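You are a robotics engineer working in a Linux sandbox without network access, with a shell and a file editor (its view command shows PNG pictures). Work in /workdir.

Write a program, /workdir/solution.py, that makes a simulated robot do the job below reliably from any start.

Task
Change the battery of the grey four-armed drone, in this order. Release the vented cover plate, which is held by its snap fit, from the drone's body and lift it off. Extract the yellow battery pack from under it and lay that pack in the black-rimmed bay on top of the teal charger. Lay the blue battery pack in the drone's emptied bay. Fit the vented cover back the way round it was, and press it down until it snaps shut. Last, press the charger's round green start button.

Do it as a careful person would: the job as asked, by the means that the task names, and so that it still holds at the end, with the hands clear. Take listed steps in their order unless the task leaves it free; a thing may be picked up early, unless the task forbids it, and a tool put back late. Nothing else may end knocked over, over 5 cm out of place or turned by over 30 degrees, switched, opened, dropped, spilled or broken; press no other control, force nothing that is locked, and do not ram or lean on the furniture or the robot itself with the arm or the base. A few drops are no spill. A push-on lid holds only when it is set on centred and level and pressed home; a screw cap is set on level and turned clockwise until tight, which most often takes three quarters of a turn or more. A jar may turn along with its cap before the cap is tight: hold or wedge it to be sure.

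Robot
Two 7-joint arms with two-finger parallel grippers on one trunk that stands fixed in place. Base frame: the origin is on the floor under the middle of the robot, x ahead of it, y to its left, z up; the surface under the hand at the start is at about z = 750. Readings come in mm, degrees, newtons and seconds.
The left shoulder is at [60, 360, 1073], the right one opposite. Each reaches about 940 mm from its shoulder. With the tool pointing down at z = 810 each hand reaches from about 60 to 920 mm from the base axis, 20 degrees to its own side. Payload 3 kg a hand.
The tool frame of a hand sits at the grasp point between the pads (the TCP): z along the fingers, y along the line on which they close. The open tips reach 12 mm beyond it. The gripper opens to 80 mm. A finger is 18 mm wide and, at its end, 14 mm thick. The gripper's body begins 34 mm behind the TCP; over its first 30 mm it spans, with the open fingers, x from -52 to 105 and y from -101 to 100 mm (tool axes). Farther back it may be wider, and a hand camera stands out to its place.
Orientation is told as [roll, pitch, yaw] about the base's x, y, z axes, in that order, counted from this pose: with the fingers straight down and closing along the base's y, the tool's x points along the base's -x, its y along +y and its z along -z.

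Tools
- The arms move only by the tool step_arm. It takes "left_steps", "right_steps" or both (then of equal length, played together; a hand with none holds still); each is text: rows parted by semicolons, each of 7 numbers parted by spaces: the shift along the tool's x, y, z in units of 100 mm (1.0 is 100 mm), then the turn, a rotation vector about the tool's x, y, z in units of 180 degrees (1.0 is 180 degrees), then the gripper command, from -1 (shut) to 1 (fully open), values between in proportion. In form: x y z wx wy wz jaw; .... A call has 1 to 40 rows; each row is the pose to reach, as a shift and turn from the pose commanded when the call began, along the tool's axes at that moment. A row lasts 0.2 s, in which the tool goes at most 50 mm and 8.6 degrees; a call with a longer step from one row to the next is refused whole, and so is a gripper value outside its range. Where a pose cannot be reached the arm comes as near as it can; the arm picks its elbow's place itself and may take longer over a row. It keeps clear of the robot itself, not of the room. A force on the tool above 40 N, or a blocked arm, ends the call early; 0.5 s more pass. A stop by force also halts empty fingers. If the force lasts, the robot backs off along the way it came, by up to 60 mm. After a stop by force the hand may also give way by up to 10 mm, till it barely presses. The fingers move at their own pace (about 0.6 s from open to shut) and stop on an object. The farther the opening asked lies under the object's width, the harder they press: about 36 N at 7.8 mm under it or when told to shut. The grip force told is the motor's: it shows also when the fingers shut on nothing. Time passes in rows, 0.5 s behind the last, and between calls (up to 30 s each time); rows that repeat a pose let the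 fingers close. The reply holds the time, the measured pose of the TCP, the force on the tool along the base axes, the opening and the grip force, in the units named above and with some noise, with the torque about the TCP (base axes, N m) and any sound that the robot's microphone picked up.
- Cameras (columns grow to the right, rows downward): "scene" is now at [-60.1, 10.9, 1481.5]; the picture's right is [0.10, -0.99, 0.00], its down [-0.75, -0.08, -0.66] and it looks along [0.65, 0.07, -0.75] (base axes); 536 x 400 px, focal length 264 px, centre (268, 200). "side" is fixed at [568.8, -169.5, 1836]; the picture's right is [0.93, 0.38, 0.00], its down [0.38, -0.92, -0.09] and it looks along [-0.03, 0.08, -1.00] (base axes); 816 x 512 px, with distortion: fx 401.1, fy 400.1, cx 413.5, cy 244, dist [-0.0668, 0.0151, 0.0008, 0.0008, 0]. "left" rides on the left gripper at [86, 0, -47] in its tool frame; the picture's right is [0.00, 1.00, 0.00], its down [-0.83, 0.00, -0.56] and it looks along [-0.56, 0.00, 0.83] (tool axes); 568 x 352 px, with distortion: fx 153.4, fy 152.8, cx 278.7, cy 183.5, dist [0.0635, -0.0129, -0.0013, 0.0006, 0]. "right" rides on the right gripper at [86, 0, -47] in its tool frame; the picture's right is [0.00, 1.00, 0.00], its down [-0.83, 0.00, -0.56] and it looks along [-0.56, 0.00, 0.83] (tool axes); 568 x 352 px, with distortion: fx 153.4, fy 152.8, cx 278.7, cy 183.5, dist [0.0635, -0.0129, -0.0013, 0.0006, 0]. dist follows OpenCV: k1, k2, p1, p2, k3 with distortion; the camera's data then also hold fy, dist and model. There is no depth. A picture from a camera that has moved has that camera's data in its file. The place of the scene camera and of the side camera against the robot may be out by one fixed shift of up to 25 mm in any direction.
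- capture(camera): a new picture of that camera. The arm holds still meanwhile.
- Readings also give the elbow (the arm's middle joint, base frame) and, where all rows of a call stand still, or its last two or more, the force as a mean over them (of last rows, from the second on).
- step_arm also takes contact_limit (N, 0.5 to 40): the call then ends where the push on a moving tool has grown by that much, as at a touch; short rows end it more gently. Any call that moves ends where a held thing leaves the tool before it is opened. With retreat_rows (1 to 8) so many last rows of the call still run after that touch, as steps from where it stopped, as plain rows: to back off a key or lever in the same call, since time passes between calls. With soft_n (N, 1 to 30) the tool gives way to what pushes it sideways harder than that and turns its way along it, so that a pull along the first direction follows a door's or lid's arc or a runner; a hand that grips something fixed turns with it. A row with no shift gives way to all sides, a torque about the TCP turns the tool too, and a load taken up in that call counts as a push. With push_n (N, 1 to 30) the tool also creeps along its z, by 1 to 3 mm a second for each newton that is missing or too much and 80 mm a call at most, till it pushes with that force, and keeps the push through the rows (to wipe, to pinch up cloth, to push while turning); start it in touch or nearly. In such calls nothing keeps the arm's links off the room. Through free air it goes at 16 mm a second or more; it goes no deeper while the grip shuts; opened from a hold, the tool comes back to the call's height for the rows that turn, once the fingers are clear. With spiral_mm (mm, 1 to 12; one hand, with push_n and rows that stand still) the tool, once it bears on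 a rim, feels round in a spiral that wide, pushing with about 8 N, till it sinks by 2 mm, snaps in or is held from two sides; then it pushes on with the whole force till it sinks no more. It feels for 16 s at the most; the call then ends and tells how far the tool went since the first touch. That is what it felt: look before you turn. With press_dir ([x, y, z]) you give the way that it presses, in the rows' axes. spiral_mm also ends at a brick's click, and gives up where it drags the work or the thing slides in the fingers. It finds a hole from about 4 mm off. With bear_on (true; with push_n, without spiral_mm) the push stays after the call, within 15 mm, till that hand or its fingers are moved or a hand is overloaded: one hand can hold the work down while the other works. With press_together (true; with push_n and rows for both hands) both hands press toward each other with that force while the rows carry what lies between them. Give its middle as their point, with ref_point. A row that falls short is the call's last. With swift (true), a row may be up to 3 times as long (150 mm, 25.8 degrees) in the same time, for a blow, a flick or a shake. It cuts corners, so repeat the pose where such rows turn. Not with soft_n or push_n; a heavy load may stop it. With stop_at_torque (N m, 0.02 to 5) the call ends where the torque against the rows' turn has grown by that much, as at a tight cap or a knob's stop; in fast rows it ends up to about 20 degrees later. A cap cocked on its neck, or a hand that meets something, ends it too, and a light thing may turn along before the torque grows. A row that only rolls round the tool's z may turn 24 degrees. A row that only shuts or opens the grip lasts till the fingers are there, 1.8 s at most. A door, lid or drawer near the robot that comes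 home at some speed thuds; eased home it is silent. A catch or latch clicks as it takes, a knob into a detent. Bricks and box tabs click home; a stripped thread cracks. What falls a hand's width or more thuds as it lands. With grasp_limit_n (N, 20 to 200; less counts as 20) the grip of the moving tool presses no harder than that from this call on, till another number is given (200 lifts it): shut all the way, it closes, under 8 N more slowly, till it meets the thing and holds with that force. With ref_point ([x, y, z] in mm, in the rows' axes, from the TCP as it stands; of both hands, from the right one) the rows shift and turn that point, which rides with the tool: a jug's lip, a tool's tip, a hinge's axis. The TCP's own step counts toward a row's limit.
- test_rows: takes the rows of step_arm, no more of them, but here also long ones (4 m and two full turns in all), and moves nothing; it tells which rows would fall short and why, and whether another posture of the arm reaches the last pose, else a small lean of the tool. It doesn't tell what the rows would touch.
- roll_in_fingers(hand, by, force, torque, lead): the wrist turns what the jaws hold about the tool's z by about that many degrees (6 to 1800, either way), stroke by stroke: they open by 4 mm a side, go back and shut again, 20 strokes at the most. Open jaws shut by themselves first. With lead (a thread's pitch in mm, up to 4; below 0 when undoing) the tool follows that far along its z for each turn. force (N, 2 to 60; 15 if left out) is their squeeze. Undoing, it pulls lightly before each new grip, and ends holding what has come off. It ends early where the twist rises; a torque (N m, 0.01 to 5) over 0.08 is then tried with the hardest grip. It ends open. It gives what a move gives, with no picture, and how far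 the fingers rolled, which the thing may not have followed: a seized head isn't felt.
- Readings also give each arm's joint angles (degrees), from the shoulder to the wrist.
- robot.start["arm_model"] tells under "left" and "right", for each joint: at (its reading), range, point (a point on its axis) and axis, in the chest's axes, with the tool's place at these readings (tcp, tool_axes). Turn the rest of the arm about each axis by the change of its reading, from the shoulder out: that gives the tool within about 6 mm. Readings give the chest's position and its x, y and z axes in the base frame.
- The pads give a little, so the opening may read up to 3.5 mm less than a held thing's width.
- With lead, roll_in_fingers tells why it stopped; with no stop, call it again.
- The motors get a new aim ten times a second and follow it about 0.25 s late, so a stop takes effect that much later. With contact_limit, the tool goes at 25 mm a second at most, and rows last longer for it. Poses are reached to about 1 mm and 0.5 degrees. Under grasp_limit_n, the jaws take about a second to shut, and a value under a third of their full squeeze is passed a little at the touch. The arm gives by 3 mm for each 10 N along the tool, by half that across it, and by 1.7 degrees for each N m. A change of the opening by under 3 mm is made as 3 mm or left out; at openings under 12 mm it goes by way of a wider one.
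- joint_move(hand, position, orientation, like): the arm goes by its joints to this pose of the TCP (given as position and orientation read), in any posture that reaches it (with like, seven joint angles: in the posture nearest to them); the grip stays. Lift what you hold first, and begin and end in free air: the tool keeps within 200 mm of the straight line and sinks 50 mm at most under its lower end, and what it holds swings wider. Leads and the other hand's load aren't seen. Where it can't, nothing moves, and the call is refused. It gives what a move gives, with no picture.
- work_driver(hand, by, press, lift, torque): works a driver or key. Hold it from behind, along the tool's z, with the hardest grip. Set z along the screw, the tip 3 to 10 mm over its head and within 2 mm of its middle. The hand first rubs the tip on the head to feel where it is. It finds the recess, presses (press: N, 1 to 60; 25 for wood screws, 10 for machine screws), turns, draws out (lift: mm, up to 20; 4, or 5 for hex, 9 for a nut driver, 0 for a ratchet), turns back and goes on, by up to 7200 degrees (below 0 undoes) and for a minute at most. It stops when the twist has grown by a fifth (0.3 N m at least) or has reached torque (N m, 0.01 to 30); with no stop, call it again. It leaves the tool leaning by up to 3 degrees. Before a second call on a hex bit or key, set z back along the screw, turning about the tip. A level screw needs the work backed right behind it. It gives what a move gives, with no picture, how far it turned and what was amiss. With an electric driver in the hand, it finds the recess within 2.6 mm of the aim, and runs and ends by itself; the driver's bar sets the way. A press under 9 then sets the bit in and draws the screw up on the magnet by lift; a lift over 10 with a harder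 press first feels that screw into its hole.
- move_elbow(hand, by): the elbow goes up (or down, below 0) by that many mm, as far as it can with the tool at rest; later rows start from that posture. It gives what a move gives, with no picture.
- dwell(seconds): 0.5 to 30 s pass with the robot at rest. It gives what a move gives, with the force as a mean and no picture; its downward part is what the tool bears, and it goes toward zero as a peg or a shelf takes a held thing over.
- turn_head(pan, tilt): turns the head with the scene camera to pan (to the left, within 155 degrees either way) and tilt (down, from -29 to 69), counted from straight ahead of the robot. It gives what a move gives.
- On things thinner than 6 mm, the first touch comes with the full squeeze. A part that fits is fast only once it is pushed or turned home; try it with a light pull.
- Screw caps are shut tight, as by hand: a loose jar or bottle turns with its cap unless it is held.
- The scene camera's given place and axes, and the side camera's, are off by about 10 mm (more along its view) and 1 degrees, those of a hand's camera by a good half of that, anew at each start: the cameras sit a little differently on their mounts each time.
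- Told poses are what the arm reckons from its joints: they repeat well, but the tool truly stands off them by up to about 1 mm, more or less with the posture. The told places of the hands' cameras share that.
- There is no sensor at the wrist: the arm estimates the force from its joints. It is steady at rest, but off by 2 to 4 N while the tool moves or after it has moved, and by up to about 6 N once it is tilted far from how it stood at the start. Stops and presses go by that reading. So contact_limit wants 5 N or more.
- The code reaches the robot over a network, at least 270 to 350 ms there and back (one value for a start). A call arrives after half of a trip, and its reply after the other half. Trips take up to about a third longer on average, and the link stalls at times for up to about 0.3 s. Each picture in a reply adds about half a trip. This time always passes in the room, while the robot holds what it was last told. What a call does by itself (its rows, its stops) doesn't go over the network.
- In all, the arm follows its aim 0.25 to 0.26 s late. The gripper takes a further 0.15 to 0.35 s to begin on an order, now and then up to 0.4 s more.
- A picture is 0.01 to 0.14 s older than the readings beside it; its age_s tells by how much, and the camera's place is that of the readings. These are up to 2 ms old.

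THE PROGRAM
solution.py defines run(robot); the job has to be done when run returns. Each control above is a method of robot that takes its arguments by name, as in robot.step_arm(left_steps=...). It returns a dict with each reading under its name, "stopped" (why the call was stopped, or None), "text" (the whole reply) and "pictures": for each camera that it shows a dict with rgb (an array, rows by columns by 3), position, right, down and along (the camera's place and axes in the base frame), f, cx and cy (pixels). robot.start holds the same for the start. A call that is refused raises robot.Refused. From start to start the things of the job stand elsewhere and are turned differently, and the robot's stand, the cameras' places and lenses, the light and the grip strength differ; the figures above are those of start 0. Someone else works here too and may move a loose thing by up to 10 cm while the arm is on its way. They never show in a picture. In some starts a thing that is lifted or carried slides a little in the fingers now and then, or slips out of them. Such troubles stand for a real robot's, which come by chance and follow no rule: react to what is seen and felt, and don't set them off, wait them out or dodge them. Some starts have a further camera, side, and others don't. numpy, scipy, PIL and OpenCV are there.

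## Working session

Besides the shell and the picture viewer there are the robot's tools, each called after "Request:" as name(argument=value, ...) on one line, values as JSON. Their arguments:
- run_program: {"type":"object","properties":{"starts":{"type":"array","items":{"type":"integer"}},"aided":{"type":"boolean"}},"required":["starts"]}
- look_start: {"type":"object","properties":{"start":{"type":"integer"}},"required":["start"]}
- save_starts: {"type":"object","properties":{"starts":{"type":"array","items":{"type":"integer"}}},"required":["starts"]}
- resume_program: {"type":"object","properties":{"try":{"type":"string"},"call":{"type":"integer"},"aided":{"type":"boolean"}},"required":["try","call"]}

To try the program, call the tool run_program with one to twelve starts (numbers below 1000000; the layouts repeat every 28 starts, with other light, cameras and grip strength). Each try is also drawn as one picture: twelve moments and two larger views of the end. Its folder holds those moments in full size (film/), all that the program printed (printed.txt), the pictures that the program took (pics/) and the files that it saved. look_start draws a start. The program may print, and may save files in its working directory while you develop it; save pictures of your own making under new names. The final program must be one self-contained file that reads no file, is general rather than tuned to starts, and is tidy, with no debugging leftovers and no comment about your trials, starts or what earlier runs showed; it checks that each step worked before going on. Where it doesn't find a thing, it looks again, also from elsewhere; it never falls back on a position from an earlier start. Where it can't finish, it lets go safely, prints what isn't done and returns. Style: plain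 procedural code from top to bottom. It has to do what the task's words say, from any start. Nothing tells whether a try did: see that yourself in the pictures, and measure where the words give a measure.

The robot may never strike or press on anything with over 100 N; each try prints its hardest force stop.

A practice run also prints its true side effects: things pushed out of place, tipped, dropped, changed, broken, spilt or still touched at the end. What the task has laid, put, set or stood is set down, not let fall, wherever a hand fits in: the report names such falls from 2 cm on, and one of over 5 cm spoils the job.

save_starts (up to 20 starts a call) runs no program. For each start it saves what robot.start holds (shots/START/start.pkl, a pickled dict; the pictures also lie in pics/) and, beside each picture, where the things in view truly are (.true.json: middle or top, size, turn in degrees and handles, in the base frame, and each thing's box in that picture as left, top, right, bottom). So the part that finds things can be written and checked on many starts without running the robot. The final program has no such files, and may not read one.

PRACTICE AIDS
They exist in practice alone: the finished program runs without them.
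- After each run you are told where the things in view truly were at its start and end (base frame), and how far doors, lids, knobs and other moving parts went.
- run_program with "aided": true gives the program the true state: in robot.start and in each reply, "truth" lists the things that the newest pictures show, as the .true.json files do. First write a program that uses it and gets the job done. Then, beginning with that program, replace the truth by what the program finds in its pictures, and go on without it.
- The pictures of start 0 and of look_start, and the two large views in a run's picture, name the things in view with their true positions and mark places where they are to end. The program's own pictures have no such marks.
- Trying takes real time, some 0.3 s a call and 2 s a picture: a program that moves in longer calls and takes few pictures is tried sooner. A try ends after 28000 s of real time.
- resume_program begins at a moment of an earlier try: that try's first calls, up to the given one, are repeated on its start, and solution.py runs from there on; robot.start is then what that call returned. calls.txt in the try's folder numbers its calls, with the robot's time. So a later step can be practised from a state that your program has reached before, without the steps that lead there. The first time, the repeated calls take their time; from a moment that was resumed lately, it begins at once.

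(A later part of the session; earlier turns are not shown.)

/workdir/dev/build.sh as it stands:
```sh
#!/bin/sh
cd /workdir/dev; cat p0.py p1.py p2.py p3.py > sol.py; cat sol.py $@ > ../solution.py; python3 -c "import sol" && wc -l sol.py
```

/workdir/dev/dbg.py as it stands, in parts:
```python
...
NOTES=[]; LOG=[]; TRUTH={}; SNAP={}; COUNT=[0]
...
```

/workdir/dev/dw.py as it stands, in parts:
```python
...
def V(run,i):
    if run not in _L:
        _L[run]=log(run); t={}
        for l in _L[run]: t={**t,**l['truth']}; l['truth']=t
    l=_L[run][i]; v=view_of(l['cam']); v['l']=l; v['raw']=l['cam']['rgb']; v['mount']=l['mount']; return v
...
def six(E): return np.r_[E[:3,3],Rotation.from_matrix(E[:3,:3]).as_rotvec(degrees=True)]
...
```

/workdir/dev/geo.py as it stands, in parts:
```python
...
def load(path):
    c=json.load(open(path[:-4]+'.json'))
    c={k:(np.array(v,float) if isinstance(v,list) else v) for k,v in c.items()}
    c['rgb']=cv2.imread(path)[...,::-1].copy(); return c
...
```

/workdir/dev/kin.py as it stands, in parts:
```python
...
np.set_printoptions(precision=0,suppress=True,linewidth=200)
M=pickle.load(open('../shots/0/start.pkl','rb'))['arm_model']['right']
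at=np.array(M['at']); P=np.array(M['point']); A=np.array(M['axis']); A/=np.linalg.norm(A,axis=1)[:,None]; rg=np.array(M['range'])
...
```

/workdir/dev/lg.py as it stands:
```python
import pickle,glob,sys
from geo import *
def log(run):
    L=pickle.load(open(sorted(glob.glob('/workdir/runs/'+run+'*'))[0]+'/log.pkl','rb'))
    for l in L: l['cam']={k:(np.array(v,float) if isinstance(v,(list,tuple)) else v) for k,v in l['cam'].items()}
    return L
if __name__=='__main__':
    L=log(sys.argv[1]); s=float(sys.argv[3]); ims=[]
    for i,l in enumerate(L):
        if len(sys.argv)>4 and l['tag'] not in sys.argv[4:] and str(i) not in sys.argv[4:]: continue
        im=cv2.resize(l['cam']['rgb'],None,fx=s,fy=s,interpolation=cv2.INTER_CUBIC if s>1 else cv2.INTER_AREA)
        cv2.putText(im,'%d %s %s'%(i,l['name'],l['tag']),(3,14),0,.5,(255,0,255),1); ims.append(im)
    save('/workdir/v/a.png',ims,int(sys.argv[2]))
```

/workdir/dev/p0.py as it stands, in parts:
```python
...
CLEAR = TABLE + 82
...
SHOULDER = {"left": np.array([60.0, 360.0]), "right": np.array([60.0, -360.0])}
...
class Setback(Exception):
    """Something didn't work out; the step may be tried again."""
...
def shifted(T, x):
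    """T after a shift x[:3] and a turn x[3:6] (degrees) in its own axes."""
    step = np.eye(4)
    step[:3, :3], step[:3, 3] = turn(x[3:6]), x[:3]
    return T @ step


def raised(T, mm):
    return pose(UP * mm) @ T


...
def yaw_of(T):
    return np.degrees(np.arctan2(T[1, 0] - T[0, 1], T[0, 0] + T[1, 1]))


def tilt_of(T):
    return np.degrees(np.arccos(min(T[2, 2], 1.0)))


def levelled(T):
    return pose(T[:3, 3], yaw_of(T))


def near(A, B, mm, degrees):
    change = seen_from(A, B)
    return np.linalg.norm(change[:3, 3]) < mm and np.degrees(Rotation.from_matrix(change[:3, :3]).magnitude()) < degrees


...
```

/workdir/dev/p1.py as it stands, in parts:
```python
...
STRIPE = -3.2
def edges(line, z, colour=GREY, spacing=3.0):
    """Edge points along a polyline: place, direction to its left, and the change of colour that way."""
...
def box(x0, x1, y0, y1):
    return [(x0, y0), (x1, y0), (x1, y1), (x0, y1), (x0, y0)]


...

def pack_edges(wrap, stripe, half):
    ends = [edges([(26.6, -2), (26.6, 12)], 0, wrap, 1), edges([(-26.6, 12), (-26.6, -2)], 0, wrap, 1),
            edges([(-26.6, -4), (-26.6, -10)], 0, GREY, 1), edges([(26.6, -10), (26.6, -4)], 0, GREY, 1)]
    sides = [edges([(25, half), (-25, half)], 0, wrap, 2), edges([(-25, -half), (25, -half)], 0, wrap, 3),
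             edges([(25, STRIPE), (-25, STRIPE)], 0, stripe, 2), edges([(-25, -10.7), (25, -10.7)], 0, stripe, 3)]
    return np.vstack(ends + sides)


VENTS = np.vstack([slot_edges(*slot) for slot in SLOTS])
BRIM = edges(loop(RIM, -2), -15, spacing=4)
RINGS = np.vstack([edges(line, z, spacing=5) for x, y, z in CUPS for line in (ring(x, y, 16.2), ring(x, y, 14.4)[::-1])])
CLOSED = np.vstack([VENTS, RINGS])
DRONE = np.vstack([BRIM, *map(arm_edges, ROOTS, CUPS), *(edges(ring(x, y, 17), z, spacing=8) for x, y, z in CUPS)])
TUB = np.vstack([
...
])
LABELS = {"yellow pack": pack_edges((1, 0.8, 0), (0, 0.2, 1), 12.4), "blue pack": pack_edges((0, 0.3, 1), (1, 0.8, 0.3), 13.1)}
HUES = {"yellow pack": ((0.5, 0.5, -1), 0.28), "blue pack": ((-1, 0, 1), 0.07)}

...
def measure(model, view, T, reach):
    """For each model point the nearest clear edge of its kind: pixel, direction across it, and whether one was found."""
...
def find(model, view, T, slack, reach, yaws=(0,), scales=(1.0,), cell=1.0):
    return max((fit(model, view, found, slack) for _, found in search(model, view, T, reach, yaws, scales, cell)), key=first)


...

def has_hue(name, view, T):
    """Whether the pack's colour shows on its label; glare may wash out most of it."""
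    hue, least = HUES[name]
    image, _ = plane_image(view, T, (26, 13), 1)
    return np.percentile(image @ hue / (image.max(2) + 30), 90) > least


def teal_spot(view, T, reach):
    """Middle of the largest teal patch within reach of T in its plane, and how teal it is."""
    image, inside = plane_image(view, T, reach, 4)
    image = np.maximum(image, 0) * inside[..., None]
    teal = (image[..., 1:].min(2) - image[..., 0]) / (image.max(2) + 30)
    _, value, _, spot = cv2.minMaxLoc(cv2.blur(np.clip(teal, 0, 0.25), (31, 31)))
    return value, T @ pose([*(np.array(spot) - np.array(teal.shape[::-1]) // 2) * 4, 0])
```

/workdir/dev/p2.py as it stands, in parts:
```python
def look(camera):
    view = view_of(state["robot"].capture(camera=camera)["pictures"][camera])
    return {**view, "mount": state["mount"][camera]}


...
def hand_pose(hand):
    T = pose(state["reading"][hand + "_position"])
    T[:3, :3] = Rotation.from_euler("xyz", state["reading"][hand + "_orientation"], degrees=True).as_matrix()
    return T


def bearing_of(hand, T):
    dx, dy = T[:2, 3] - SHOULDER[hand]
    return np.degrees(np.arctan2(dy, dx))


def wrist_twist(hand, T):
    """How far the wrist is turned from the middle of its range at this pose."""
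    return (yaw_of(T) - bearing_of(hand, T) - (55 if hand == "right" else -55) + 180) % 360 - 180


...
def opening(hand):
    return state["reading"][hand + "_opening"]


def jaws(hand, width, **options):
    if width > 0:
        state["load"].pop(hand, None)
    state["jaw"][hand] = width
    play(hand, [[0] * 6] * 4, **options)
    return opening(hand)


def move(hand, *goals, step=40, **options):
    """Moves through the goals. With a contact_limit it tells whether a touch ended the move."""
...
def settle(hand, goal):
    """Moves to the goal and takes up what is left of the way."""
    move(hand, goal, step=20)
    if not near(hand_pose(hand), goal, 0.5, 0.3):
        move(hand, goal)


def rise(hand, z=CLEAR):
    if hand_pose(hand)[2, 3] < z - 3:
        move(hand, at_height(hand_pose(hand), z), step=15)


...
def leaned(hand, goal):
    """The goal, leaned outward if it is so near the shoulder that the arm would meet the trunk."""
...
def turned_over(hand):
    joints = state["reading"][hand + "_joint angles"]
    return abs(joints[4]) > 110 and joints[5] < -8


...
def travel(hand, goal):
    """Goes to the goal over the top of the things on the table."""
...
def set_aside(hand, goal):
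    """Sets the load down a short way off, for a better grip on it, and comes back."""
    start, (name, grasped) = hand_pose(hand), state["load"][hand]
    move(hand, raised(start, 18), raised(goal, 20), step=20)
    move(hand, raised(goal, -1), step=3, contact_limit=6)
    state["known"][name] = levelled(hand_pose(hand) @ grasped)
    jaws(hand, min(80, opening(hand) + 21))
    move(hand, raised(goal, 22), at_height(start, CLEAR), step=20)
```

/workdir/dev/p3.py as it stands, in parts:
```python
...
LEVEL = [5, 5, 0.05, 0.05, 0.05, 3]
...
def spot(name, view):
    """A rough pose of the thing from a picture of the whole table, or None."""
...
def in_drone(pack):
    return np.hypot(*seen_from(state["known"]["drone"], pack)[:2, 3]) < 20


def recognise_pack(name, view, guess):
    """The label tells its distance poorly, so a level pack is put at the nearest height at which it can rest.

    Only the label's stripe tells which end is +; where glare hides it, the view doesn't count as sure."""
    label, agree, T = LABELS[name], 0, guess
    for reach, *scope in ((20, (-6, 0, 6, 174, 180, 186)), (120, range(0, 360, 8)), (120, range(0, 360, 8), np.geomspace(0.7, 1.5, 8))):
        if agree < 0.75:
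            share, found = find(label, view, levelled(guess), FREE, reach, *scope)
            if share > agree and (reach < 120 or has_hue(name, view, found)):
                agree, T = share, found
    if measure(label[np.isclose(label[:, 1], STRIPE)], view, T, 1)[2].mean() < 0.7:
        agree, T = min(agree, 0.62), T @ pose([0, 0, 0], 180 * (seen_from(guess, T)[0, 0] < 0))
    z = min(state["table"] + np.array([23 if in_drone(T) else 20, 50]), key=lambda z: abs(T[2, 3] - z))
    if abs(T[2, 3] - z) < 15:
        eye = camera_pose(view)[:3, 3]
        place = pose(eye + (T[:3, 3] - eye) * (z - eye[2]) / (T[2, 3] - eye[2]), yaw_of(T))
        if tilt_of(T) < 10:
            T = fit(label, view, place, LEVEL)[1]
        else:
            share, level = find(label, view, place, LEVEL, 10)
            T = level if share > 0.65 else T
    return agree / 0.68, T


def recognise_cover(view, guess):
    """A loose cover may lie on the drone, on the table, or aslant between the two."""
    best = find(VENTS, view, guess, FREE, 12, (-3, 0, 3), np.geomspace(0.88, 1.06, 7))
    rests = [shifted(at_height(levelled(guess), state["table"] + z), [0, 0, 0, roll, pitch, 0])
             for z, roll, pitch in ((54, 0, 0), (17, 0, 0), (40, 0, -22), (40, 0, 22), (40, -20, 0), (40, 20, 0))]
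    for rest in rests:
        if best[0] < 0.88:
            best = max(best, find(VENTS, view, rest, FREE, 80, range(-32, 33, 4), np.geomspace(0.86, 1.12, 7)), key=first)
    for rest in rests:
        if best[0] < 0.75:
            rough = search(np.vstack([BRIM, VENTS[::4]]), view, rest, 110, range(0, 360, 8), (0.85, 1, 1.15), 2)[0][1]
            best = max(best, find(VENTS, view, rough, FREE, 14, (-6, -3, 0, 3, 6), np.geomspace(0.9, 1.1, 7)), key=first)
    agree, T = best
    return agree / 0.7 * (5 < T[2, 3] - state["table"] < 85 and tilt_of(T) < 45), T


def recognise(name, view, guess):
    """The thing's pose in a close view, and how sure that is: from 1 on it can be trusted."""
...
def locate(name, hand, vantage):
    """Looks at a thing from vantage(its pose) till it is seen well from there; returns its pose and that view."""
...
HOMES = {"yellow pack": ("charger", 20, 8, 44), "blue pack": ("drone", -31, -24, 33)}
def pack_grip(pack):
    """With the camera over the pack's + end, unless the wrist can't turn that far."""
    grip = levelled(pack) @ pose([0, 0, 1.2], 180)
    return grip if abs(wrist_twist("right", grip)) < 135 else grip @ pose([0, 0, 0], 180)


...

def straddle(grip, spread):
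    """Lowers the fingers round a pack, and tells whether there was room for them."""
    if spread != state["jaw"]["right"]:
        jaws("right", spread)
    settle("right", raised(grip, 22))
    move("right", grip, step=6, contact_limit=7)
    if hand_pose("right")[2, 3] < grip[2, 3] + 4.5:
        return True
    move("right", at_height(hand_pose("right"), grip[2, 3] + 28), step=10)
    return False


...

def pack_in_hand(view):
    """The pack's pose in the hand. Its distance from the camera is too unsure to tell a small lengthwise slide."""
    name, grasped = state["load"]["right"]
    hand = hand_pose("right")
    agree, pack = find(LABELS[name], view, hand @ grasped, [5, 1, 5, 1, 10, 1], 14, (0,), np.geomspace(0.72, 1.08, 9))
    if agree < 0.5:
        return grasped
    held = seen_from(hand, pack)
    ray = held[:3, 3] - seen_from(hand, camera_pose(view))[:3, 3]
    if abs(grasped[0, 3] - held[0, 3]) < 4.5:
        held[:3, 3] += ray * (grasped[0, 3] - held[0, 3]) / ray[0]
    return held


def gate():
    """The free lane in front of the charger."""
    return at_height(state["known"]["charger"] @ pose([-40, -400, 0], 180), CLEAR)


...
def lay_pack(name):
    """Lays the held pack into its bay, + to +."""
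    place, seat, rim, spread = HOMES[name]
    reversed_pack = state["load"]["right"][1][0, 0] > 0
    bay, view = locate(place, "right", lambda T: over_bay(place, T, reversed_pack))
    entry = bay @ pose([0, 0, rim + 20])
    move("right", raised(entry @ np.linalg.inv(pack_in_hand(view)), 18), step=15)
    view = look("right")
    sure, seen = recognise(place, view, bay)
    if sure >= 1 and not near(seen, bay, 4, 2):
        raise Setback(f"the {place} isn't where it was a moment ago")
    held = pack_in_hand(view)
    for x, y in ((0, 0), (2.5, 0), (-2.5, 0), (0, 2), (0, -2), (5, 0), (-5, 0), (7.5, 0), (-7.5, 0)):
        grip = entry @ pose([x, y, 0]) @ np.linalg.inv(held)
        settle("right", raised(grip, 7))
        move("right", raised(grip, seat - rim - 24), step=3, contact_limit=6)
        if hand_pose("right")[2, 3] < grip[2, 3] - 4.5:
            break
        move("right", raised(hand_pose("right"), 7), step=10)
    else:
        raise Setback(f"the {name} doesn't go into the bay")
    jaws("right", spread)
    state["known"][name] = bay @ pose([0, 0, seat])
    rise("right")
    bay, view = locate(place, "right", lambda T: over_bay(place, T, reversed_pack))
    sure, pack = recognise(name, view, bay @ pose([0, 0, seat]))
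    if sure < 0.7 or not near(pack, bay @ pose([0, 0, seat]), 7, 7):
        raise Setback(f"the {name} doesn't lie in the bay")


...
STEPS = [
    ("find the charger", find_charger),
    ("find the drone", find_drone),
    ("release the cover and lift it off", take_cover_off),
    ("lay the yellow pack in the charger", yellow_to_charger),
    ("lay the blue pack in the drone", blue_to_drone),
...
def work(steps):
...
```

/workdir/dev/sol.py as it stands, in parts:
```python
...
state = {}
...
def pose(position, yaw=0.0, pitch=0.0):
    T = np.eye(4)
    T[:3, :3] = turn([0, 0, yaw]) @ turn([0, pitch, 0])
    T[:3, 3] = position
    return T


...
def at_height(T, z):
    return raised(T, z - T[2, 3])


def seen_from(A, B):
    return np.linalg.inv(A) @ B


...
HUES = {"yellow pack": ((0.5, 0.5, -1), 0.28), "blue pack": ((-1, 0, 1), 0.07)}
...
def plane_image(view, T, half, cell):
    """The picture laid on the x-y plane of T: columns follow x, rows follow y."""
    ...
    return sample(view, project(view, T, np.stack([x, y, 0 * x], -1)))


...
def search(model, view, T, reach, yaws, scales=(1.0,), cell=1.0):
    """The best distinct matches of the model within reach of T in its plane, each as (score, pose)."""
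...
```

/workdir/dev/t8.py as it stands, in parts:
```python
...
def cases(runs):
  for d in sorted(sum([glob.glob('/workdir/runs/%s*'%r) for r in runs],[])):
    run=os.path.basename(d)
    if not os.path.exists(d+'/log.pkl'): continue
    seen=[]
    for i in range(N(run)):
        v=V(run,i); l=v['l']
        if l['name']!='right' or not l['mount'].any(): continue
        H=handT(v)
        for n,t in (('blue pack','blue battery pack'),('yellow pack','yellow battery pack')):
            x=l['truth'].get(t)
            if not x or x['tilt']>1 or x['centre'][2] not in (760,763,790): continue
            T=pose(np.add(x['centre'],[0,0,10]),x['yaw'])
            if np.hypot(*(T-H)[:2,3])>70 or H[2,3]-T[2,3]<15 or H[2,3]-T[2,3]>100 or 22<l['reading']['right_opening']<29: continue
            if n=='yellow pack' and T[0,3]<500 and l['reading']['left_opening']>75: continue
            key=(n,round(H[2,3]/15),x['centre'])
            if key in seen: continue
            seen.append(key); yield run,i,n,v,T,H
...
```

```bash
cd /workdir; cat > /tmp/h1.py <<'E'
import sys; sys.path.insert(0,'/workdir/dev')
from dw import *
import os,re,dw
R={'yellow':[], 'blue':[]}
def hue(name,v,T):
    im,_=plane_image(v,T,(26,13),1); r,g,b=im[...,0],im[...,1],im[...,2]; m=im.max(2)+30
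    old=np.percentile(im@HUES[name+' pack'][0]/m,90)
    new=(np.minimum(r,g)-b)/m if name=='yellow' else (b-np.maximum(r,g))/m
    return old,np.percentile(new,90),np.percentile(new,75)
for d in sorted(glob.glob('/workdir/runs/03[019]_start*')+glob.glob('/workdir/runs/04[014]_start*')):
    run=os.path.basename(d); L=open(d+'/notes.txt').read().split('\n'); i=None
    for l in L:
        m=re.search(r'capture \w+ #(\d+)',l)
        if m: i=int(m.group(1))
        m=re.search(r'(recognise|spot)\((\w+) pack\) -> (\d\.\d\d )?\[(.*?)\]',l)
        if not m: continue
        v=V(run,i); t=v['l']['truth'].get(m.group(2)+' battery pack')
        if t is None: continue
        x=np.array(m.group(4).split(),float); T=pose(x[:3]); T[:3,:3]=Rotation.from_euler('xyz',x[3:],degrees=True).as_matrix()
        ok=np.hypot(*(x[:2]-t['centre'][:2]))<35
        R[m.group(2)].append((m.group(1),ok,*hue(m.group(2),v,T),float(m.group(3) or 0),run,i))
    dw._L.pop(run,None)
for n,r in R.items():
  for kind in ('recognise','spot'):
    good=sorted([x for x in r if x[1] and x[0]==kind],key=lambda x:x[3]); bad=sorted([x for x in r if not x[1] and x[0]==kind],key=lambda x:-x[3])
    print(n,kind,len(good),len(bad))
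    for x in good[:9]: print('  good %.2f %.2f %.2f s%.2f %s %d'%x[2:])
    for x in bad[:7]: print('  bad  %.2f %.2f %.2f s%.2f %s %d'%x[2:])
E
python3 /tmp/h1.py
```

```text
yellow recognise 311 19
  good 0.59 0.50 0.43 s1.35 031_start29 13
  good 0.58 0.50 0.43 s1.32 041_start67 12
  good 0.54 0.50 0.47 s1.23 031_start39 18
  good 0.52 0.51 0.46 s0.76 044_start65 10
  good 0.62 0.51 0.45 s1.47 039_start40 12
  good 0.59 0.51 0.47 s1.32 041_start67 11
  good 0.62 0.52 0.43 s1.35 030_start26 13
  good 0.61 0.52 0.47 s1.44 041_start60 13
  good 0.61 0.52 0.48 s1.23 041_start60 11
  bad  0.56 0.55 0.52 s0.91 044_start65 26
  bad  0.39 0.17 0.16 s1.02 044_start65 72
  bad  0.38 0.17 0.16 s1.02 044_start65 73
  bad  0.31 0.16 0.16 s0.87 044_start65 29
  bad  0.31 0.16 0.15 s1.09 044_start65 42
  bad  0.37 0.16 0.15 s1.03 044_start65 71
  bad  0.29 0.16 0.15 s0.96 044_start65 43
yellow spot 10 3
  good 0.53 0.52 0.50 s0.00 044_start65 106
  good 0.53 0.52 0.50 s0.00 044_start65 116
  good 0.65 0.62 0.58 s0.00 044_start65 93
  good 0.66 0.62 0.58 s0.00 044_start65 19
  good 0.66 0.62 0.58 s0.00 044_start65 88
  good 0.66 0.62 0.59 s0.00 044_start65 32
  good 0.66 0.63 0.59 s0.00 044_start65 46
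  good 0.68 0.64 0.60 s0.00 044_start65 98
  good 0.70 0.65 0.60 s0.00 044_start65 74
  bad  0.31 0.15 0.14 s0.00 044_start65 27
  bad  0.31 0.15 0.14 s0.00 044_start65 62
  bad  0.31 0.15 0.14 s0.00 044_start65 40
blue recognise 269 0
  good 0.05 0.04 -0.01 s0.00 039_start46 40
  good 0.06 0.05 -0.00 s0.00 039_start46 27
  good 0.06 0.05 -0.02 s0.00 039_start46 24
  good 0.07 0.05 0.00 s0.00 039_start46 35
  good 0.07 0.05 0.00 s0.00 039_start46 31
  good 0.07 0.06 0.00 s0.91 039_start46 47
  good 0.07 0.06 -0.00 s0.00 039_start46 22
  good 0.07 0.06 0.00 s0.00 039_start46 43
  good 0.07 0.06 0.00 s0.00 039_start46 38
blue spot 60 2
  good 0.36 0.18 0.11 s0.00 039_start46 23
  good 0.37 0.19 0.12 s0.00 039_start46 39
  good 0.37 0.20 0.15 s0.00 040_start50 18
  good 0.40 0.21 0.17 s0.00 039_start42 23
  good 0.42 0.22 0.18 s0.00 039_start45 17
  good 0.43 0.23 0.17 s0.00 031_start34 18
  good 0.44 0.24 0.18 s0.00 030_start18 17
  good 0.43 0.24 0.19 s0.00 039_start47 17
  good 0.46 0.24 0.19 s0.00 040_start49 18
  bad  0.56 0.34 0.28 s0.00 031_start28 18
  bad  0.56 0.34 0.27 s0.00 039_start28 17
```

```bash
cd /workdir; python3 - <<'E'
import pickle
S=pickle.load(open('shots/0/start.pkl','rb'))
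m=S['arm_model']['right']
print([j['range'] for j in (m['joints'] if isinstance(m,dict) and 'joints' in m else m)])
s=open('dev/p1.py').read()
s=s.replace('''def pack_edges(wrap, stripe, half):
    ends = [edges([(26.6, -2), (26.6, 12)], 0, wrap, 1), edges([(-26.6, 12), (-26.6, -2)], 0, wrap, 1),''','''def label_edges(wrap, stripe, half):
    ends = [edges([(26.6, -2), (26.6, 12)], 0, wrap, 1), edges([(-26.6, 12), (-26.6, -2)], 0, wrap, 1),''')
s=s.replace('''LABELS = {"yellow pack": pack_edges((1, 0.8, 0), (0, 0.2, 1), 12.4), "blue pack": pack_edges((0, 0.3, 1), (1, 0.8, 0.3), 13.1)}
HUES = {"yellow pack": ((0.5, 0.5, -1), 0.28), "blue pack": ((-1, 0, 1), 0.07)}''','''WRAPS = {"yellow pack": (1, 0.8, 0), "blue pack": (0, 0.3, 1)}
LABELS = {"yellow pack": label_edges(WRAPS["yellow pack"], (0, 0.2, 1), 12.4), "blue pack": label_edges(WRAPS["blue pack"], (1, 0.8, 0.3), 13.1)}
HUES = {"yellow pack": ((0, 1, -1), 0.33), "blue pack": ((-1, 0, 1), 0.07)}''')
a=s.index('def has_hue('); b=s.index('def teal_spot(')
s=s[:a]+'''def hue_of(name, view, T, half):
    """How strongly the pack's colour shows at each spot of a rectangle in the plane of T."""
    image, _ = plane_image(view, T, half, 1)
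    return image @ HUES[name][0] / (image.max(2) + 30)


def has_hue(name, view, T):
    """Whether the pack's colour shows on its label; glare may wash out most of it."""
    return np.percentile(hue_of(name, view, T, (26, 13)), 90) > HUES[name][1]


'''+s[b:]
open('dev/p1.py','w').write(s)
E
dev/build.sh; cat > /tmp/h2.py <<'E'
import sys; sys.path.insert(0,'/workdir/dev')
from dw import *
state.update(table=750.,known={'drone':pose([364,169,804],-102)})
for i in (33,34,35,36,37,38,39,49,50,51,52,53,54):
    v=V('044_start65',i); t=v['l']['truth']['yellow battery pack']; T0=pose([*t['centre'][:2],776],t['yaw'])
    out=[]
    for z,half in ((26,9.4),(20,12.4)):
        m=edges(box(-26.6,26.6,-half,half),0,WRAPS['yellow pack'],1.5)
        a,T=find(m,v,at_height(T0@pose([8,-5,0],4),750+z),LEVEL,40,range(0,180,6))
        out.append('%.2f %s h%.2f'%(a,six(seen_from(T0,T))[[0,1,5]],np.percentile(hue_of('yellow pack',v,T,(22,7)),15)))
    print(i,*out)
E
python3 /tmp/h2.py
```

```text
1088 sol.pyTraceback (most recent call last):
  File "<stdin>", line 4, in <module>
TypeError: string indices must be integers, not 'str'
Traceback (most recent call last):
  File "/tmp/h2.py", line 8, in <module>
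    m=edges(box(-26.6,26.6,-half,half),0,WRAPS['yellow pack'],1.5)
                                         ^^^^^
NameError: name 'WRAPS' is not defined
```

```bash
cd /workdir; python3 - <<'E'
import pickle
S=pickle.load(open('shots/0/start.pkl','rb'))
print(str(S['arm_model']['right'])[:1200])
s=open('dev/p1.py').read()
s=s.replace('def pack_edges(wrap, stripe, half):','def label_edges(wrap, stripe, half):')
s=s.replace('''LABELS = {"yellow pack": pack_edges((1, 0.8, 0), (0, 0.2, 1), 12.4), "blue pack": pack_edges((0, 0.3, 1), (1, 0.8, 0.3), 13.1)}
HUES = {"yellow pack": ((0.5, 0.5, -1), 0.28), "blue pack": ((-1, 0, 1), 0.07)}''','''WRAPS = {"yellow pack": (1, 0.8, 0), "blue pack": (0, 0.3, 1)}
LABELS = {"yellow pack": label_edges(WRAPS["yellow pack"], (0, 0.2, 1), 12.4), "blue pack": label_edges(WRAPS["blue pack"], (1, 0.8, 0.3), 13.1)}
HUES = {"yellow pack": ((0, 1, -1), 0.33), "blue pack": ((-1, 0, 1), 0.07)}''')
a=s.index('def has_hue('); b=s.index('def teal_spot(')
s=s[:a]+'''def hue_of(name, view, T, half):
    """How strongly the pack's colour shows at each spot of a rectangle in the plane of T."""
    image, _ = plane_image(view, T, half, 1)
    return image @ HUES[name][0] / (image.max(2) + 30)


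def has_hue(name, view, T):
    """Whether the pack's colour shows on its label; glare may wash out most of it."""
    return np.percentile(hue_of(name, view, T, (26, 13)), 90) > HUES[name][1]


'''+s[b:]
open('dev/p1.py','w').write(s)
E
dev/build.sh; python3 /tmp/h2.py
```

```text
{'at': [5.64, -14.77, 7.83, 137.47, 2.38, 57.1, 11.9], 'range': [[-164.0, 164.0], [-99.0, 99.0], [-164.0, 164.0], [6.0, 174.0], [-164.0, 164.0], [-33.0, 179.0], [-209.0, 119.0]], 'point': [[60.0, -360.0, 0.0], [60.0, -360.0, 0.0], [-20.2, -367.9, 305.6], [57.4, -349.0, 326.4], [416.2, -269.7, 187.6], [416.2, -269.7, 187.6], [502.4, -251.5, 80.7]], 'axis': [[0.0, 0.0, 1.0], [-0.0983, 0.9952, 0.0], [-0.2536, -0.0251, 0.967], [-0.2284, 0.973, -0.0347], [0.8223, 0.1737, -0.5419], [-0.2065, 0.9784, 0.0002], [0.0014, 0.0005, -1.0]], 'slides': [False, False, False, False, False, False, False], 'tcp': [502.5, -251.4, -19.3], 'tool_axes': [[-1.0, -0.0002, -0.0014], [-0.0003, 1.0, 0.0005], [0.0014, 0.0005, -1.0]]}
1093 sol.py
33 1.00 [  -0.01   -1.66 -179.8 ] h0.48 0.60 [  4.01  -4.69 179.99] h0.46
34 0.99 [   0.23   -2.1  -179.74] h0.52 0.77 [   1.69   -2.67 -179.8 ] h0.53
35 0.99 [  -0.26   -1.05 -179.7 ] h0.50 0.65 [   5.09    0.21 -179.44] h0.42
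36 0.95 [  -0.17   -1.43 -179.77] h0.53 0.38 [  4.04  -1.57 174.49] h0.54
37 0.99 [   0.21   -1.82 -179.79] h0.44 0.59 [  3.49  -5.63 179.84] h0.43
38 0.96 [   0.19   -2.42 -179.73] h0.55 0.76 [ 3.94 -3.1   0.32] h0.55
39 0.88 [  -0.2    -1.36 -179.69] h0.47 0.62 [   4.84   -0.13 -179.73] h0.41
49 1.00 [  -0.16   -1.19 -179.84] h0.49 0.64 [ 5.21 -0.06  0.67] h0.43
50 0.88 [  -0.11   -1.75 -179.78] h0.53 0.62 [   3.9     0.44 -179.96] h0.53
51 0.99 [ -0.24  -1.92 179.67] h0.46 0.60 [  3.94   1.73 179.76] h0.43
52 0.96 [ -0.03  -2.52 179.83] h0.52 0.77 [-6.34 -3.05  0.04] h0.53
53 1.00 [ -0.41  -1.31 179.81] h0.50 0.65 [ 5.06 -0.09  0.13] h0.43
54 0.90 [ -8.08  -1.71 179.62] h0.51 0.58 [  4.13   0.62 179.68] h0.52
```

```bash
cd /workdir; python3 - <<'E'
s=open('dev/p1.py').read()
s=s.replace('''    return np.vstack(ends + sides)

''','''    return np.vstack(ends + sides)


def face_edges(wrap, half):
    corners = box(-26.6, 26.6, -half, half)
    return np.vstack([edges(corners[k:k + 2], 0, wrap, 0.8 if k % 2 else 2) for k in range(4)])

''')
open('dev/p1.py','w').write(s)
s=open('dev/p3.py').read()
s=s.replace('''def recognise_pack(name, view, guess):
    """The label tells its distance poorly, so a level pack is put at the nearest height at which it can rest.

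    Only the label's stripe tells which end is +; where glare hides it, the view doesn't count as sure."""
''','''def recognise_label(name, view, guess):
    """The label tells its distance poorly, so a level pack is put at the nearest height at which it can rest.

    Only the label's stripe tells which end is +; where glare hides it, the view doesn't count as sure."""
''')
s=s.replace('''    if measure(label[np.isclose(label[:, 1], STRIPE)], view, T, 1)[2].mean() < 0.7:''','''    if measure(label[np.isclose(label[:, 1], STRIPE)], view, T, 1)[2].mean() < 0.7 or not has_hue(name, view, T):''')
s=s.replace('''def recognise_cover(view, guess):''','''def recognise_pack(name, view, guess):
    """A pack that shows a plain face in place of its label is told as lying on its side."""
    sure, T = recognise_label(name, view, guess)
    if sure < 1.2:
        faces = [find(face_edges(WRAPS[name], half), view, at_height(levelled(T), state["table"] + z), LEVEL, 40, range(0, 180, 6))
                 for z, half in ((26, 9.4), (20, 12.4))]
        agree, face = max(faces, key=first)
        if agree > 0.75 and np.percentile(hue_of(name, view, face, (22, 8)), 15) > 0.3:
            return agree / 0.75, shifted(face, [0, 0, 0, 90, 0, 180 * 0]) if seen_from(levelled(guess), face)[0, 0] > 0 else shifted(face @ pose([0, 0, 0], 180), [0, 0, 0, 90, 0, 0])
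    return sure, T


def recognise_cover(view, guess):''')
s=s.replace('''            return agree / 0.75, shifted(face, [0, 0, 0, 90, 0, 180 * 0]) if seen_from(levelled(guess), face)[0, 0] > 0 else shifted(face @ pose([0, 0, 0], 180), [0, 0, 0, 90, 0, 0])
''','''            return agree / 0.75, shifted(facing(face, guess), [0, 0, 0, 90, 0, 0])
''')
s=s.replace('''        agree, T = min(agree, 0.62), T @ pose([0, 0, 0], 180 * (seen_from(guess, T)[0, 0] < 0))''','''        agree, T = min(agree, 0.62), facing(T, guess)''')
a=s.index('def straddle(grip, spread):'); b=s.index('def pack_in_hand(view):')
new='''def straddle(grip, spread, deeper):
    """Lowers the fingers round a pack, and tells whether there was room for them."""
    if spread != state["jaw"]["right"]:
        jaws("right", spread)
    settle("right", raised(grip, 22))
    move("right", raised(grip, -deeper), step=6, contact_limit=7)
    if hand_pose("right")[2, 3] < grip[2, 3] + 4.5:
        return True
    move("right", at_height(hand_pose("right"), grip[2, 3] + 28), step=10)
    return False


def pick_pack(name, pack):
    """Grips the pack, and tells whether that grip will do for laying it in a bay.

    It is gripped by its ends if it has to be rolled over or its sides are blocked, and deeper if it lies on something."""
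    grip = leaned("right", pack_grip(pack))
    move("right", raised(grip, 28), step=15)
    sure, seen = recognise(name, look("right"), pack)
    if sure < 0.75 or not near(levelled(seen), levelled(pack), 6, 5):
        state["known"][name] = seen if sure >= 0.75 else pack
        raise Setback(f"the {name} isn't where it was a moment ago")
    grip = levelled(seen) @ seen_from(levelled(pack), grip)
    toppled = tilt_of(seen) > 60
    propped = not toppled and (tilt_of(seen) > 3 or seen[2, 3] > state["table"] + 25 and not in_drone(seen))
    by_sides = not toppled and (straddle(grip, 46, 6 * propped) or straddle(grip, 33, 6 * propped))
    if not by_sides:
        grip = grip @ pose([0, 0, -4 * toppled], -90 if wrist_twist("right", grip) > 0 else 90, -18 * toppled)
        if not straddle(grip, 80, 6 * propped):
            raise Setback(f"there is no room for the fingers round the {name}")
    spread = state["jaw"]["right"]
    if abs(jaws("right", 0) - (25.5 if by_sides else 69.5)) > 3.5:
        jaws("right", spread)
        raise Setback(f"the fingers missed the {name}")
    state["load"]["right"] = (name, seen_from(hand_pose("right"), seen))
    return by_sides and not propped


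def park_pack():
    """Sets the held pack on the table, clear of the other one, for a new grip; one on its side is rolled on by a face."""
    rise("right", CLEAR + 15)
    blue = spot("blue pack", look("scene"))
    taken = hand_pose("right") if blue is None else blue
    place = gate() @ pose([0 if seen_from(gate(), taken)[0, 3] > 110 else 220, 0, 15])
    travel("right", place)
    toppled = tilt_of(state["load"]["right"][1]) > 60
    set_aside("right", at_height(place @ pose([0, 0, 0], 0, 44 * toppled), state["table"] + 21))


def fetch_pack(name):
    """Takes the pack up from wherever it lies, unless that is its place already; tells whether the hand has it.

    A turned-over wrist can only turn back empty, so it first sets the pack where the usual posture reaches it."""
    for _ in range(6):
        if "right" in state["load"]:
            rise("right")
            return True
        jaws("right", 46)
        pack, _ = locate(name, "right", over_pack)
        place, seat, *_ = HOMES[name]
        if near(pack, state["known"][place] @ pose([0, 0, seat]), 7, 7):
            return False
        good_grip = pick_pack(name, pack)
        if turned_over("right"):
            grip, bearing = hand_pose("right"), bearing_of("right", pack)
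            outside = pose([340, 0, state["table"] + 21], yaw_of(grip) - bearing)
            set_aside("right", pose([*SHOULDER["right"], 0], np.clip(bearing, 10, 45)) @ outside)
        elif not good_grip:
            park_pack()
    raise Setback(f"the hand finds no good grip on the {name}")


'''
s=s[:a]+new+s[b:]
s=s.replace('''    else:
        raise Setback(f"the {name} doesn't go into the bay")''','''    else:
        park_pack()
        raise Setback(f"the {name} doesn't go into the bay")''')
open('dev/p3.py','w').write(s)
s=open('dev/p0.py').read()
s=s.replace('''def near(A, B''','''def facing(T, like):
    """T, turned end for end if its x points against that of the other pose."""
    return T @ pose([0, 0, 0], 180 * (T[:3, 0] @ like[:3, 0] < 0))


def near(A, B''')
open('dev/p0.py','w').write(s)
s=open('dev/p2.py').read()
s=s.replace('''    move(hand, raised(start, 18), raised(goal, 20), step=20)
    move(hand, raised(goal, -1), step=3, contact_limit=6)''','''    move(hand, at_height(start, max(start[2, 3], goal[2, 3] + 30)), raised(goal, 30), step=20)
    move(hand, raised(goal, -1), step=3, contact_limit=6)''')
open('dev/p2.py','w').write(s)
E
grep -n "def set_aside" -A 10 dev/p2.py
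```

```text
197:def set_aside(hand, goal):
198-    """Sets the load down a short way off, for a better grip on it, and comes back."""
199-    start, (name, grasped) = hand_pose(hand), state["load"][hand]
200-    move(hand, at_height(start, max(start[2, 3], goal[2, 3] + 30)), raised(goal, 30), step=20)
201-    move(hand, raised(goal, -1), step=3, contact_limit=6)
202-    state["known"][name] = levelled(hand_pose(hand) @ grasped)
203-    jaws(hand, min(80, opening(hand) + 21))
204-    move(hand, raised(goal, 22), at_height(start, CLEAR), step=20)
205-
206-
```

```bash
cd /workdir; python3 - <<'E'
s=open('dev/p2.py').read()
a=s.index('def set_aside(hand, goal):')
s=s[:a]+'''def set_down(hand, goal):
    """Lowers the load toward the goal till it touches, lets it go and lifts the fingers off it."""
    name, grasped = state["load"][hand]
    move(hand, goal, step=3, contact_limit=6)
    state["known"][name] = levelled(hand_pose(hand) @ grasped)
    jaws(hand, min(80, opening(hand) + 21))
    move(hand, raised(hand_pose(hand), 23), step=20)


def set_aside(hand, goal):
    """Sets the load down a short way off, for a better grip on it, and comes back."""
    start = hand_pose(hand)
    move(hand, raised(start, 18), raised(goal, 20), step=20)
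    set_down(hand, raised(goal, -1))
    move(hand, at_height(start, CLEAR), step=20)


'''
open('dev/p2.py','w').write(s)
s=open('dev/p3.py').read()
s=s.replace('''    toppled = tilt_of(state["load"]["right"][1]) > 60
    set_aside("right", at_height(place @ pose([0, 0, 0], 0, 44 * toppled), state["table"] + 21))
''','''    place = place @ pose([0, 0, 0], 0, 44 * (tilt_of(state["load"]["right"][1]) > 60))
    move("right", at_height(place, state["table"] + 50), step=15)
    set_down("right", at_height(place, state["table"] + 13))
''')
open('dev/p3.py','w').write(s)
E
cat > dev/x6.py <<'E'

def truth_of(n):
    r=state['robot'].capture(camera='scene'); t={x['name']:x for x in r['truth']}.get(n) or TRUTH[n]
    return pose([*t['centre'][:2],770],t['yaw'])
def get(name):
    for k in range(6):
        try: return fetch_pack(name)
        except Setback as e: NOTES.append('!! %s'%e); print('   ',e)
    raise Setback('gave up')
def drop(name,T,pitch=0):
    g=T@np.linalg.inv(state['load']['right'][1]); g=pose(g[:3,3],yaw_of(g))
    if abs(wrist_twist('right',g))>135: g=g@pose([0,0,0],180)
    travel('right',at_height(g,CLEAR))
    if pitch: move('right',shifted(at_height(g,CLEAR-25),[0,0,0,pitch,0,0]))
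    jaws('right',32)
    state['known'][name]=at_height(T,770)
def chain(name,places):
    get(name)
    for k,(T,*a) in enumerate(places):
        try: drop(name,T,*a)
        except Setback as e: print('drop:',e)
        NOTES.append('== drop %d'%k); c=COUNT[0]; n=len(LOG)
        r=get(name); t=LOG[n]['truth'].get(name.split()[0]+' battery pack')
        print('drop',k,t['centre'],t['yaw'],t['tilt'],'->',r,COUNT[0]-c,'calls')
        if not r: break
E
cat > dev/x7.py <<'E'
def experiment():
    blue=truth_of('blue battery pack')
    state["known"].setdefault("yellow pack", state["known"]["drone"] @ pose([0, 0, -4]))
    chain('yellow pack',[(pose([420,-250,770],-90),40),(pose([420,-250,770],-90),-40),(blue@pose([0,0,0],80),),(blue@pose([3,27,0],0),),(blue@pose([5,22,0],70),),(blue@pose([0,15,0],10),)])
    work(STEPS[3:])
E
python3 dev/res.py 041_start65 55 x6.py x7.py
```

```text
1139 sol.py
[0, 3, 31, 55, 70, 83, 94, 104, 115, 126, 137]
```

Request:
resume_program(try="runs/041_start65", call=55, aided=true)

```text
start 65: the program crashed; ended at 839 s after 239 calls; force stops 0; side effects: drone frame/cap is still touched; yellow battery pack was let fall 5 cm into its place; picture: runs/045_start65/film.png
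truly, at the start (base frame, mm): drone frame middle [365.0, 187.0, 780.0], turned -90.0 degrees; yellow battery pack middle [365.0, 169.0, 790.0], turned -90.0 degrees; charger bay top [812.0, -344.0, 780.0], turned -90.0 degrees; blue battery pack middle [466.0, -80.0, 760.0], turned 8.0 degrees; drone battery bay top [365.0, 169.0, 753.0], turned -102.0 degrees; charger start button middle [746.0, -420.0, 782.0], slid to -0.0 (shut 0.0, open 2.0); vented cover middle [369.0, 170.0, 796.0], turned -90.0 degrees; space key middle [565.0, 167.0, 755.0], slid to -0.0 (shut 0.0, open 1.0); left alt key middle [562.0, 236.0, 755.0], slid to -0.0 (shut 0.0, open 1.0); letter v key middle [582.0, 196.0, 756.0], slid to -0.0 (shut 0.0, open 1.0); letter c key middle [581.0, 214.0, 756.0], slid to -0.0 (shut 0.0, open 1.0); letter b key middle [582.0, 177.0, 756.0], slid to -0.0 (shut 0.0, open 1.0); function key middle [561.0, 262.0, 755.0], slid to -0.0 (shut 0.0, open 1.0); letter x key middle [580.0, 233.0, 756.0], slid to -0.0 (shut 0.0, open 1.0); letter n key middle [583.0, 159.0, 756.0], slid to -0.0 (shut 0.0, open 1.0); letter z key middle [580.0, 251.0, 756.0], slid to -0.0 (shut 0.0, open 1.0)
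truly, at the end (base frame, mm): drone frame middle [363.0, 187.0, 780.0], turned -90.0 degrees; yellow battery pack middle [513.0, -37.0, 763.0], turned -58.0 degrees; charger bay top [812.0, -344.0, 780.0], turned -90.0 degrees; blue battery pack middle [466.0, -80.0, 760.0], turned 8.0 degrees; drone battery bay top [363.0, 169.0, 753.0], turned -102.0 degrees; charger start button middle [746.0, -420.0, 782.0], slid to -0.0 (shut 0.0, open 2.0); vented cover middle [384.0, 395.0, 803.0], turned -91.0 degrees; right arrow key middle [572.0, -19.0, 755.0], slid to -0.0 (shut 0.0, open 1.0); keypad zero key middle [573.0, -53.0, 755.0], slid to -0.0 (shut 0.0, open 1.0); down arrow key middle [571.0, 0.0, 755.0], slid to -0.0 (shut 0.0, open 1.0); keypad point key middle [574.0, -81.0, 755.0], slid to -0.0 (shut 0.0, open 1.0); keypad one key middle [591.0, -43.0, 756.0], slid to -0.0 (shut 0.0, open 1.0); left arrow key middle [570.0, 18.0, 755.0], slid to -0.0 (shut 0.0, open 1.0); keypad two key middle [591.0, -61.0, 756.0], slid to -0.0 (shut 0.0, open 1.0); up arrow key middle [589.0, 0.0, 756.0], slid to -0.0 (shut 0.0, open 1.0); keypad three key middle [592.0, -80.0, 756.0], slid to -0.0 (shut 0.0, open 1.0)
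truly, parts that move: charger start button slides from 0 (shut) to 2 (open) mm: -0 at the start, -0 to -0 on the way, -0 at the end; space key slides from 0 (shut) to 1 (open) mm: -0 at the start, -0 to -0 on the way, -0 at the end; left alt key slides from 0 (shut) to 1 (open) mm: -0 at the start, -0 to -0 on the way, -0 at the end; letter v key slides from 0 (shut) to 1 (open) mm: -0 at the start, -0 to -0 on the way, -0 at the end; letter c key slides from 0 (shut) to 1 (open) mm: -0 at the start, -0 to -0 on the way, -0 at the end; letter b key slides from 0 (shut) to 1 (open) mm: -0 at the start, -0 to -0 on the way, -0 at the end; function key slides from 0 (shut) to 1 (open) mm: -0 at the start, -0 to -0 on the way, -0 at the end; letter x key slides from 0 (shut) to 1 (open) mm: -0 at the start, -0 to -0 on the way, -0 at the end
    the yellow pack slipped out of the fingers
drop 0 [417.0, -250.0, 760.0] -88.0 0 -> True 23 calls
drop 1 [403.0, -249.0, 763.0] -90.0 90 -> True 35 calls
drop: the yellow pack slipped out of the fingers
drop 2 [443.0, -206.0, 760.0] -43.0 0 -> True 16 calls
drop 3 [463.0, -52.0, 760.0] 8.0 0 -> True 37 calls
    the yellow pack isn't where it was a moment ago
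    the yellow pack isn't where it was a moment ago
    the yellow pack isn't where it was a moment ago
    the yellow pack isn't where it was a moment ago
    the yellow pack isn't where it was a moment ago
    the yellow pack isn't where it was a moment ago
Traceback (most recent call last):
  File "solution.py", line 1187, in run
    try: _run(_Robot(robot))
         ~~~~^^^^^^^^^^^^^^^
  File "solution.py", line 1198, in _run
    state.update(_SAVED,robot=robot,reading=robot.start); experiment()
                                                          ~~~~~~~~~~^^
  File "solution.py", line 1227, in experiment
    chain('yellow pack',[(pose([420,-250,770],-90),40),(pose([420,-250,770],-90),-40),(blue@pose([0,0,0],80),),(blue@pose([3,27,0],0),),(blue@pose([5,22,0],70),),(blue@pose([0,15,0],10),)])
    ~~~~~^^^^^^^^^^^^^^^^^^^^^^^^^^^^^^^^^^^^^^^^^^^^^^^^^^^^^^^^^^^^^^^^^^^^^^^^^^^^^^^^^^^^^^^^^^^^^^^^^^^^^^^^^^^^^^^^^^^^^^^^^^^^^^^^^^^^^^^^^^^^^^^^^^^^^^^^^^^^^^^^^^^^^^^^^^^^^^^^^^^^
  File "solution.py", line 1221, in chain
    r=get(name); t=LOG[n]['truth'].get(name.split()[0]+' battery pack')
  File "solution.py", line 1207, in get
    raise Setback('gave up')
<run_path>.Setback: gave up
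```

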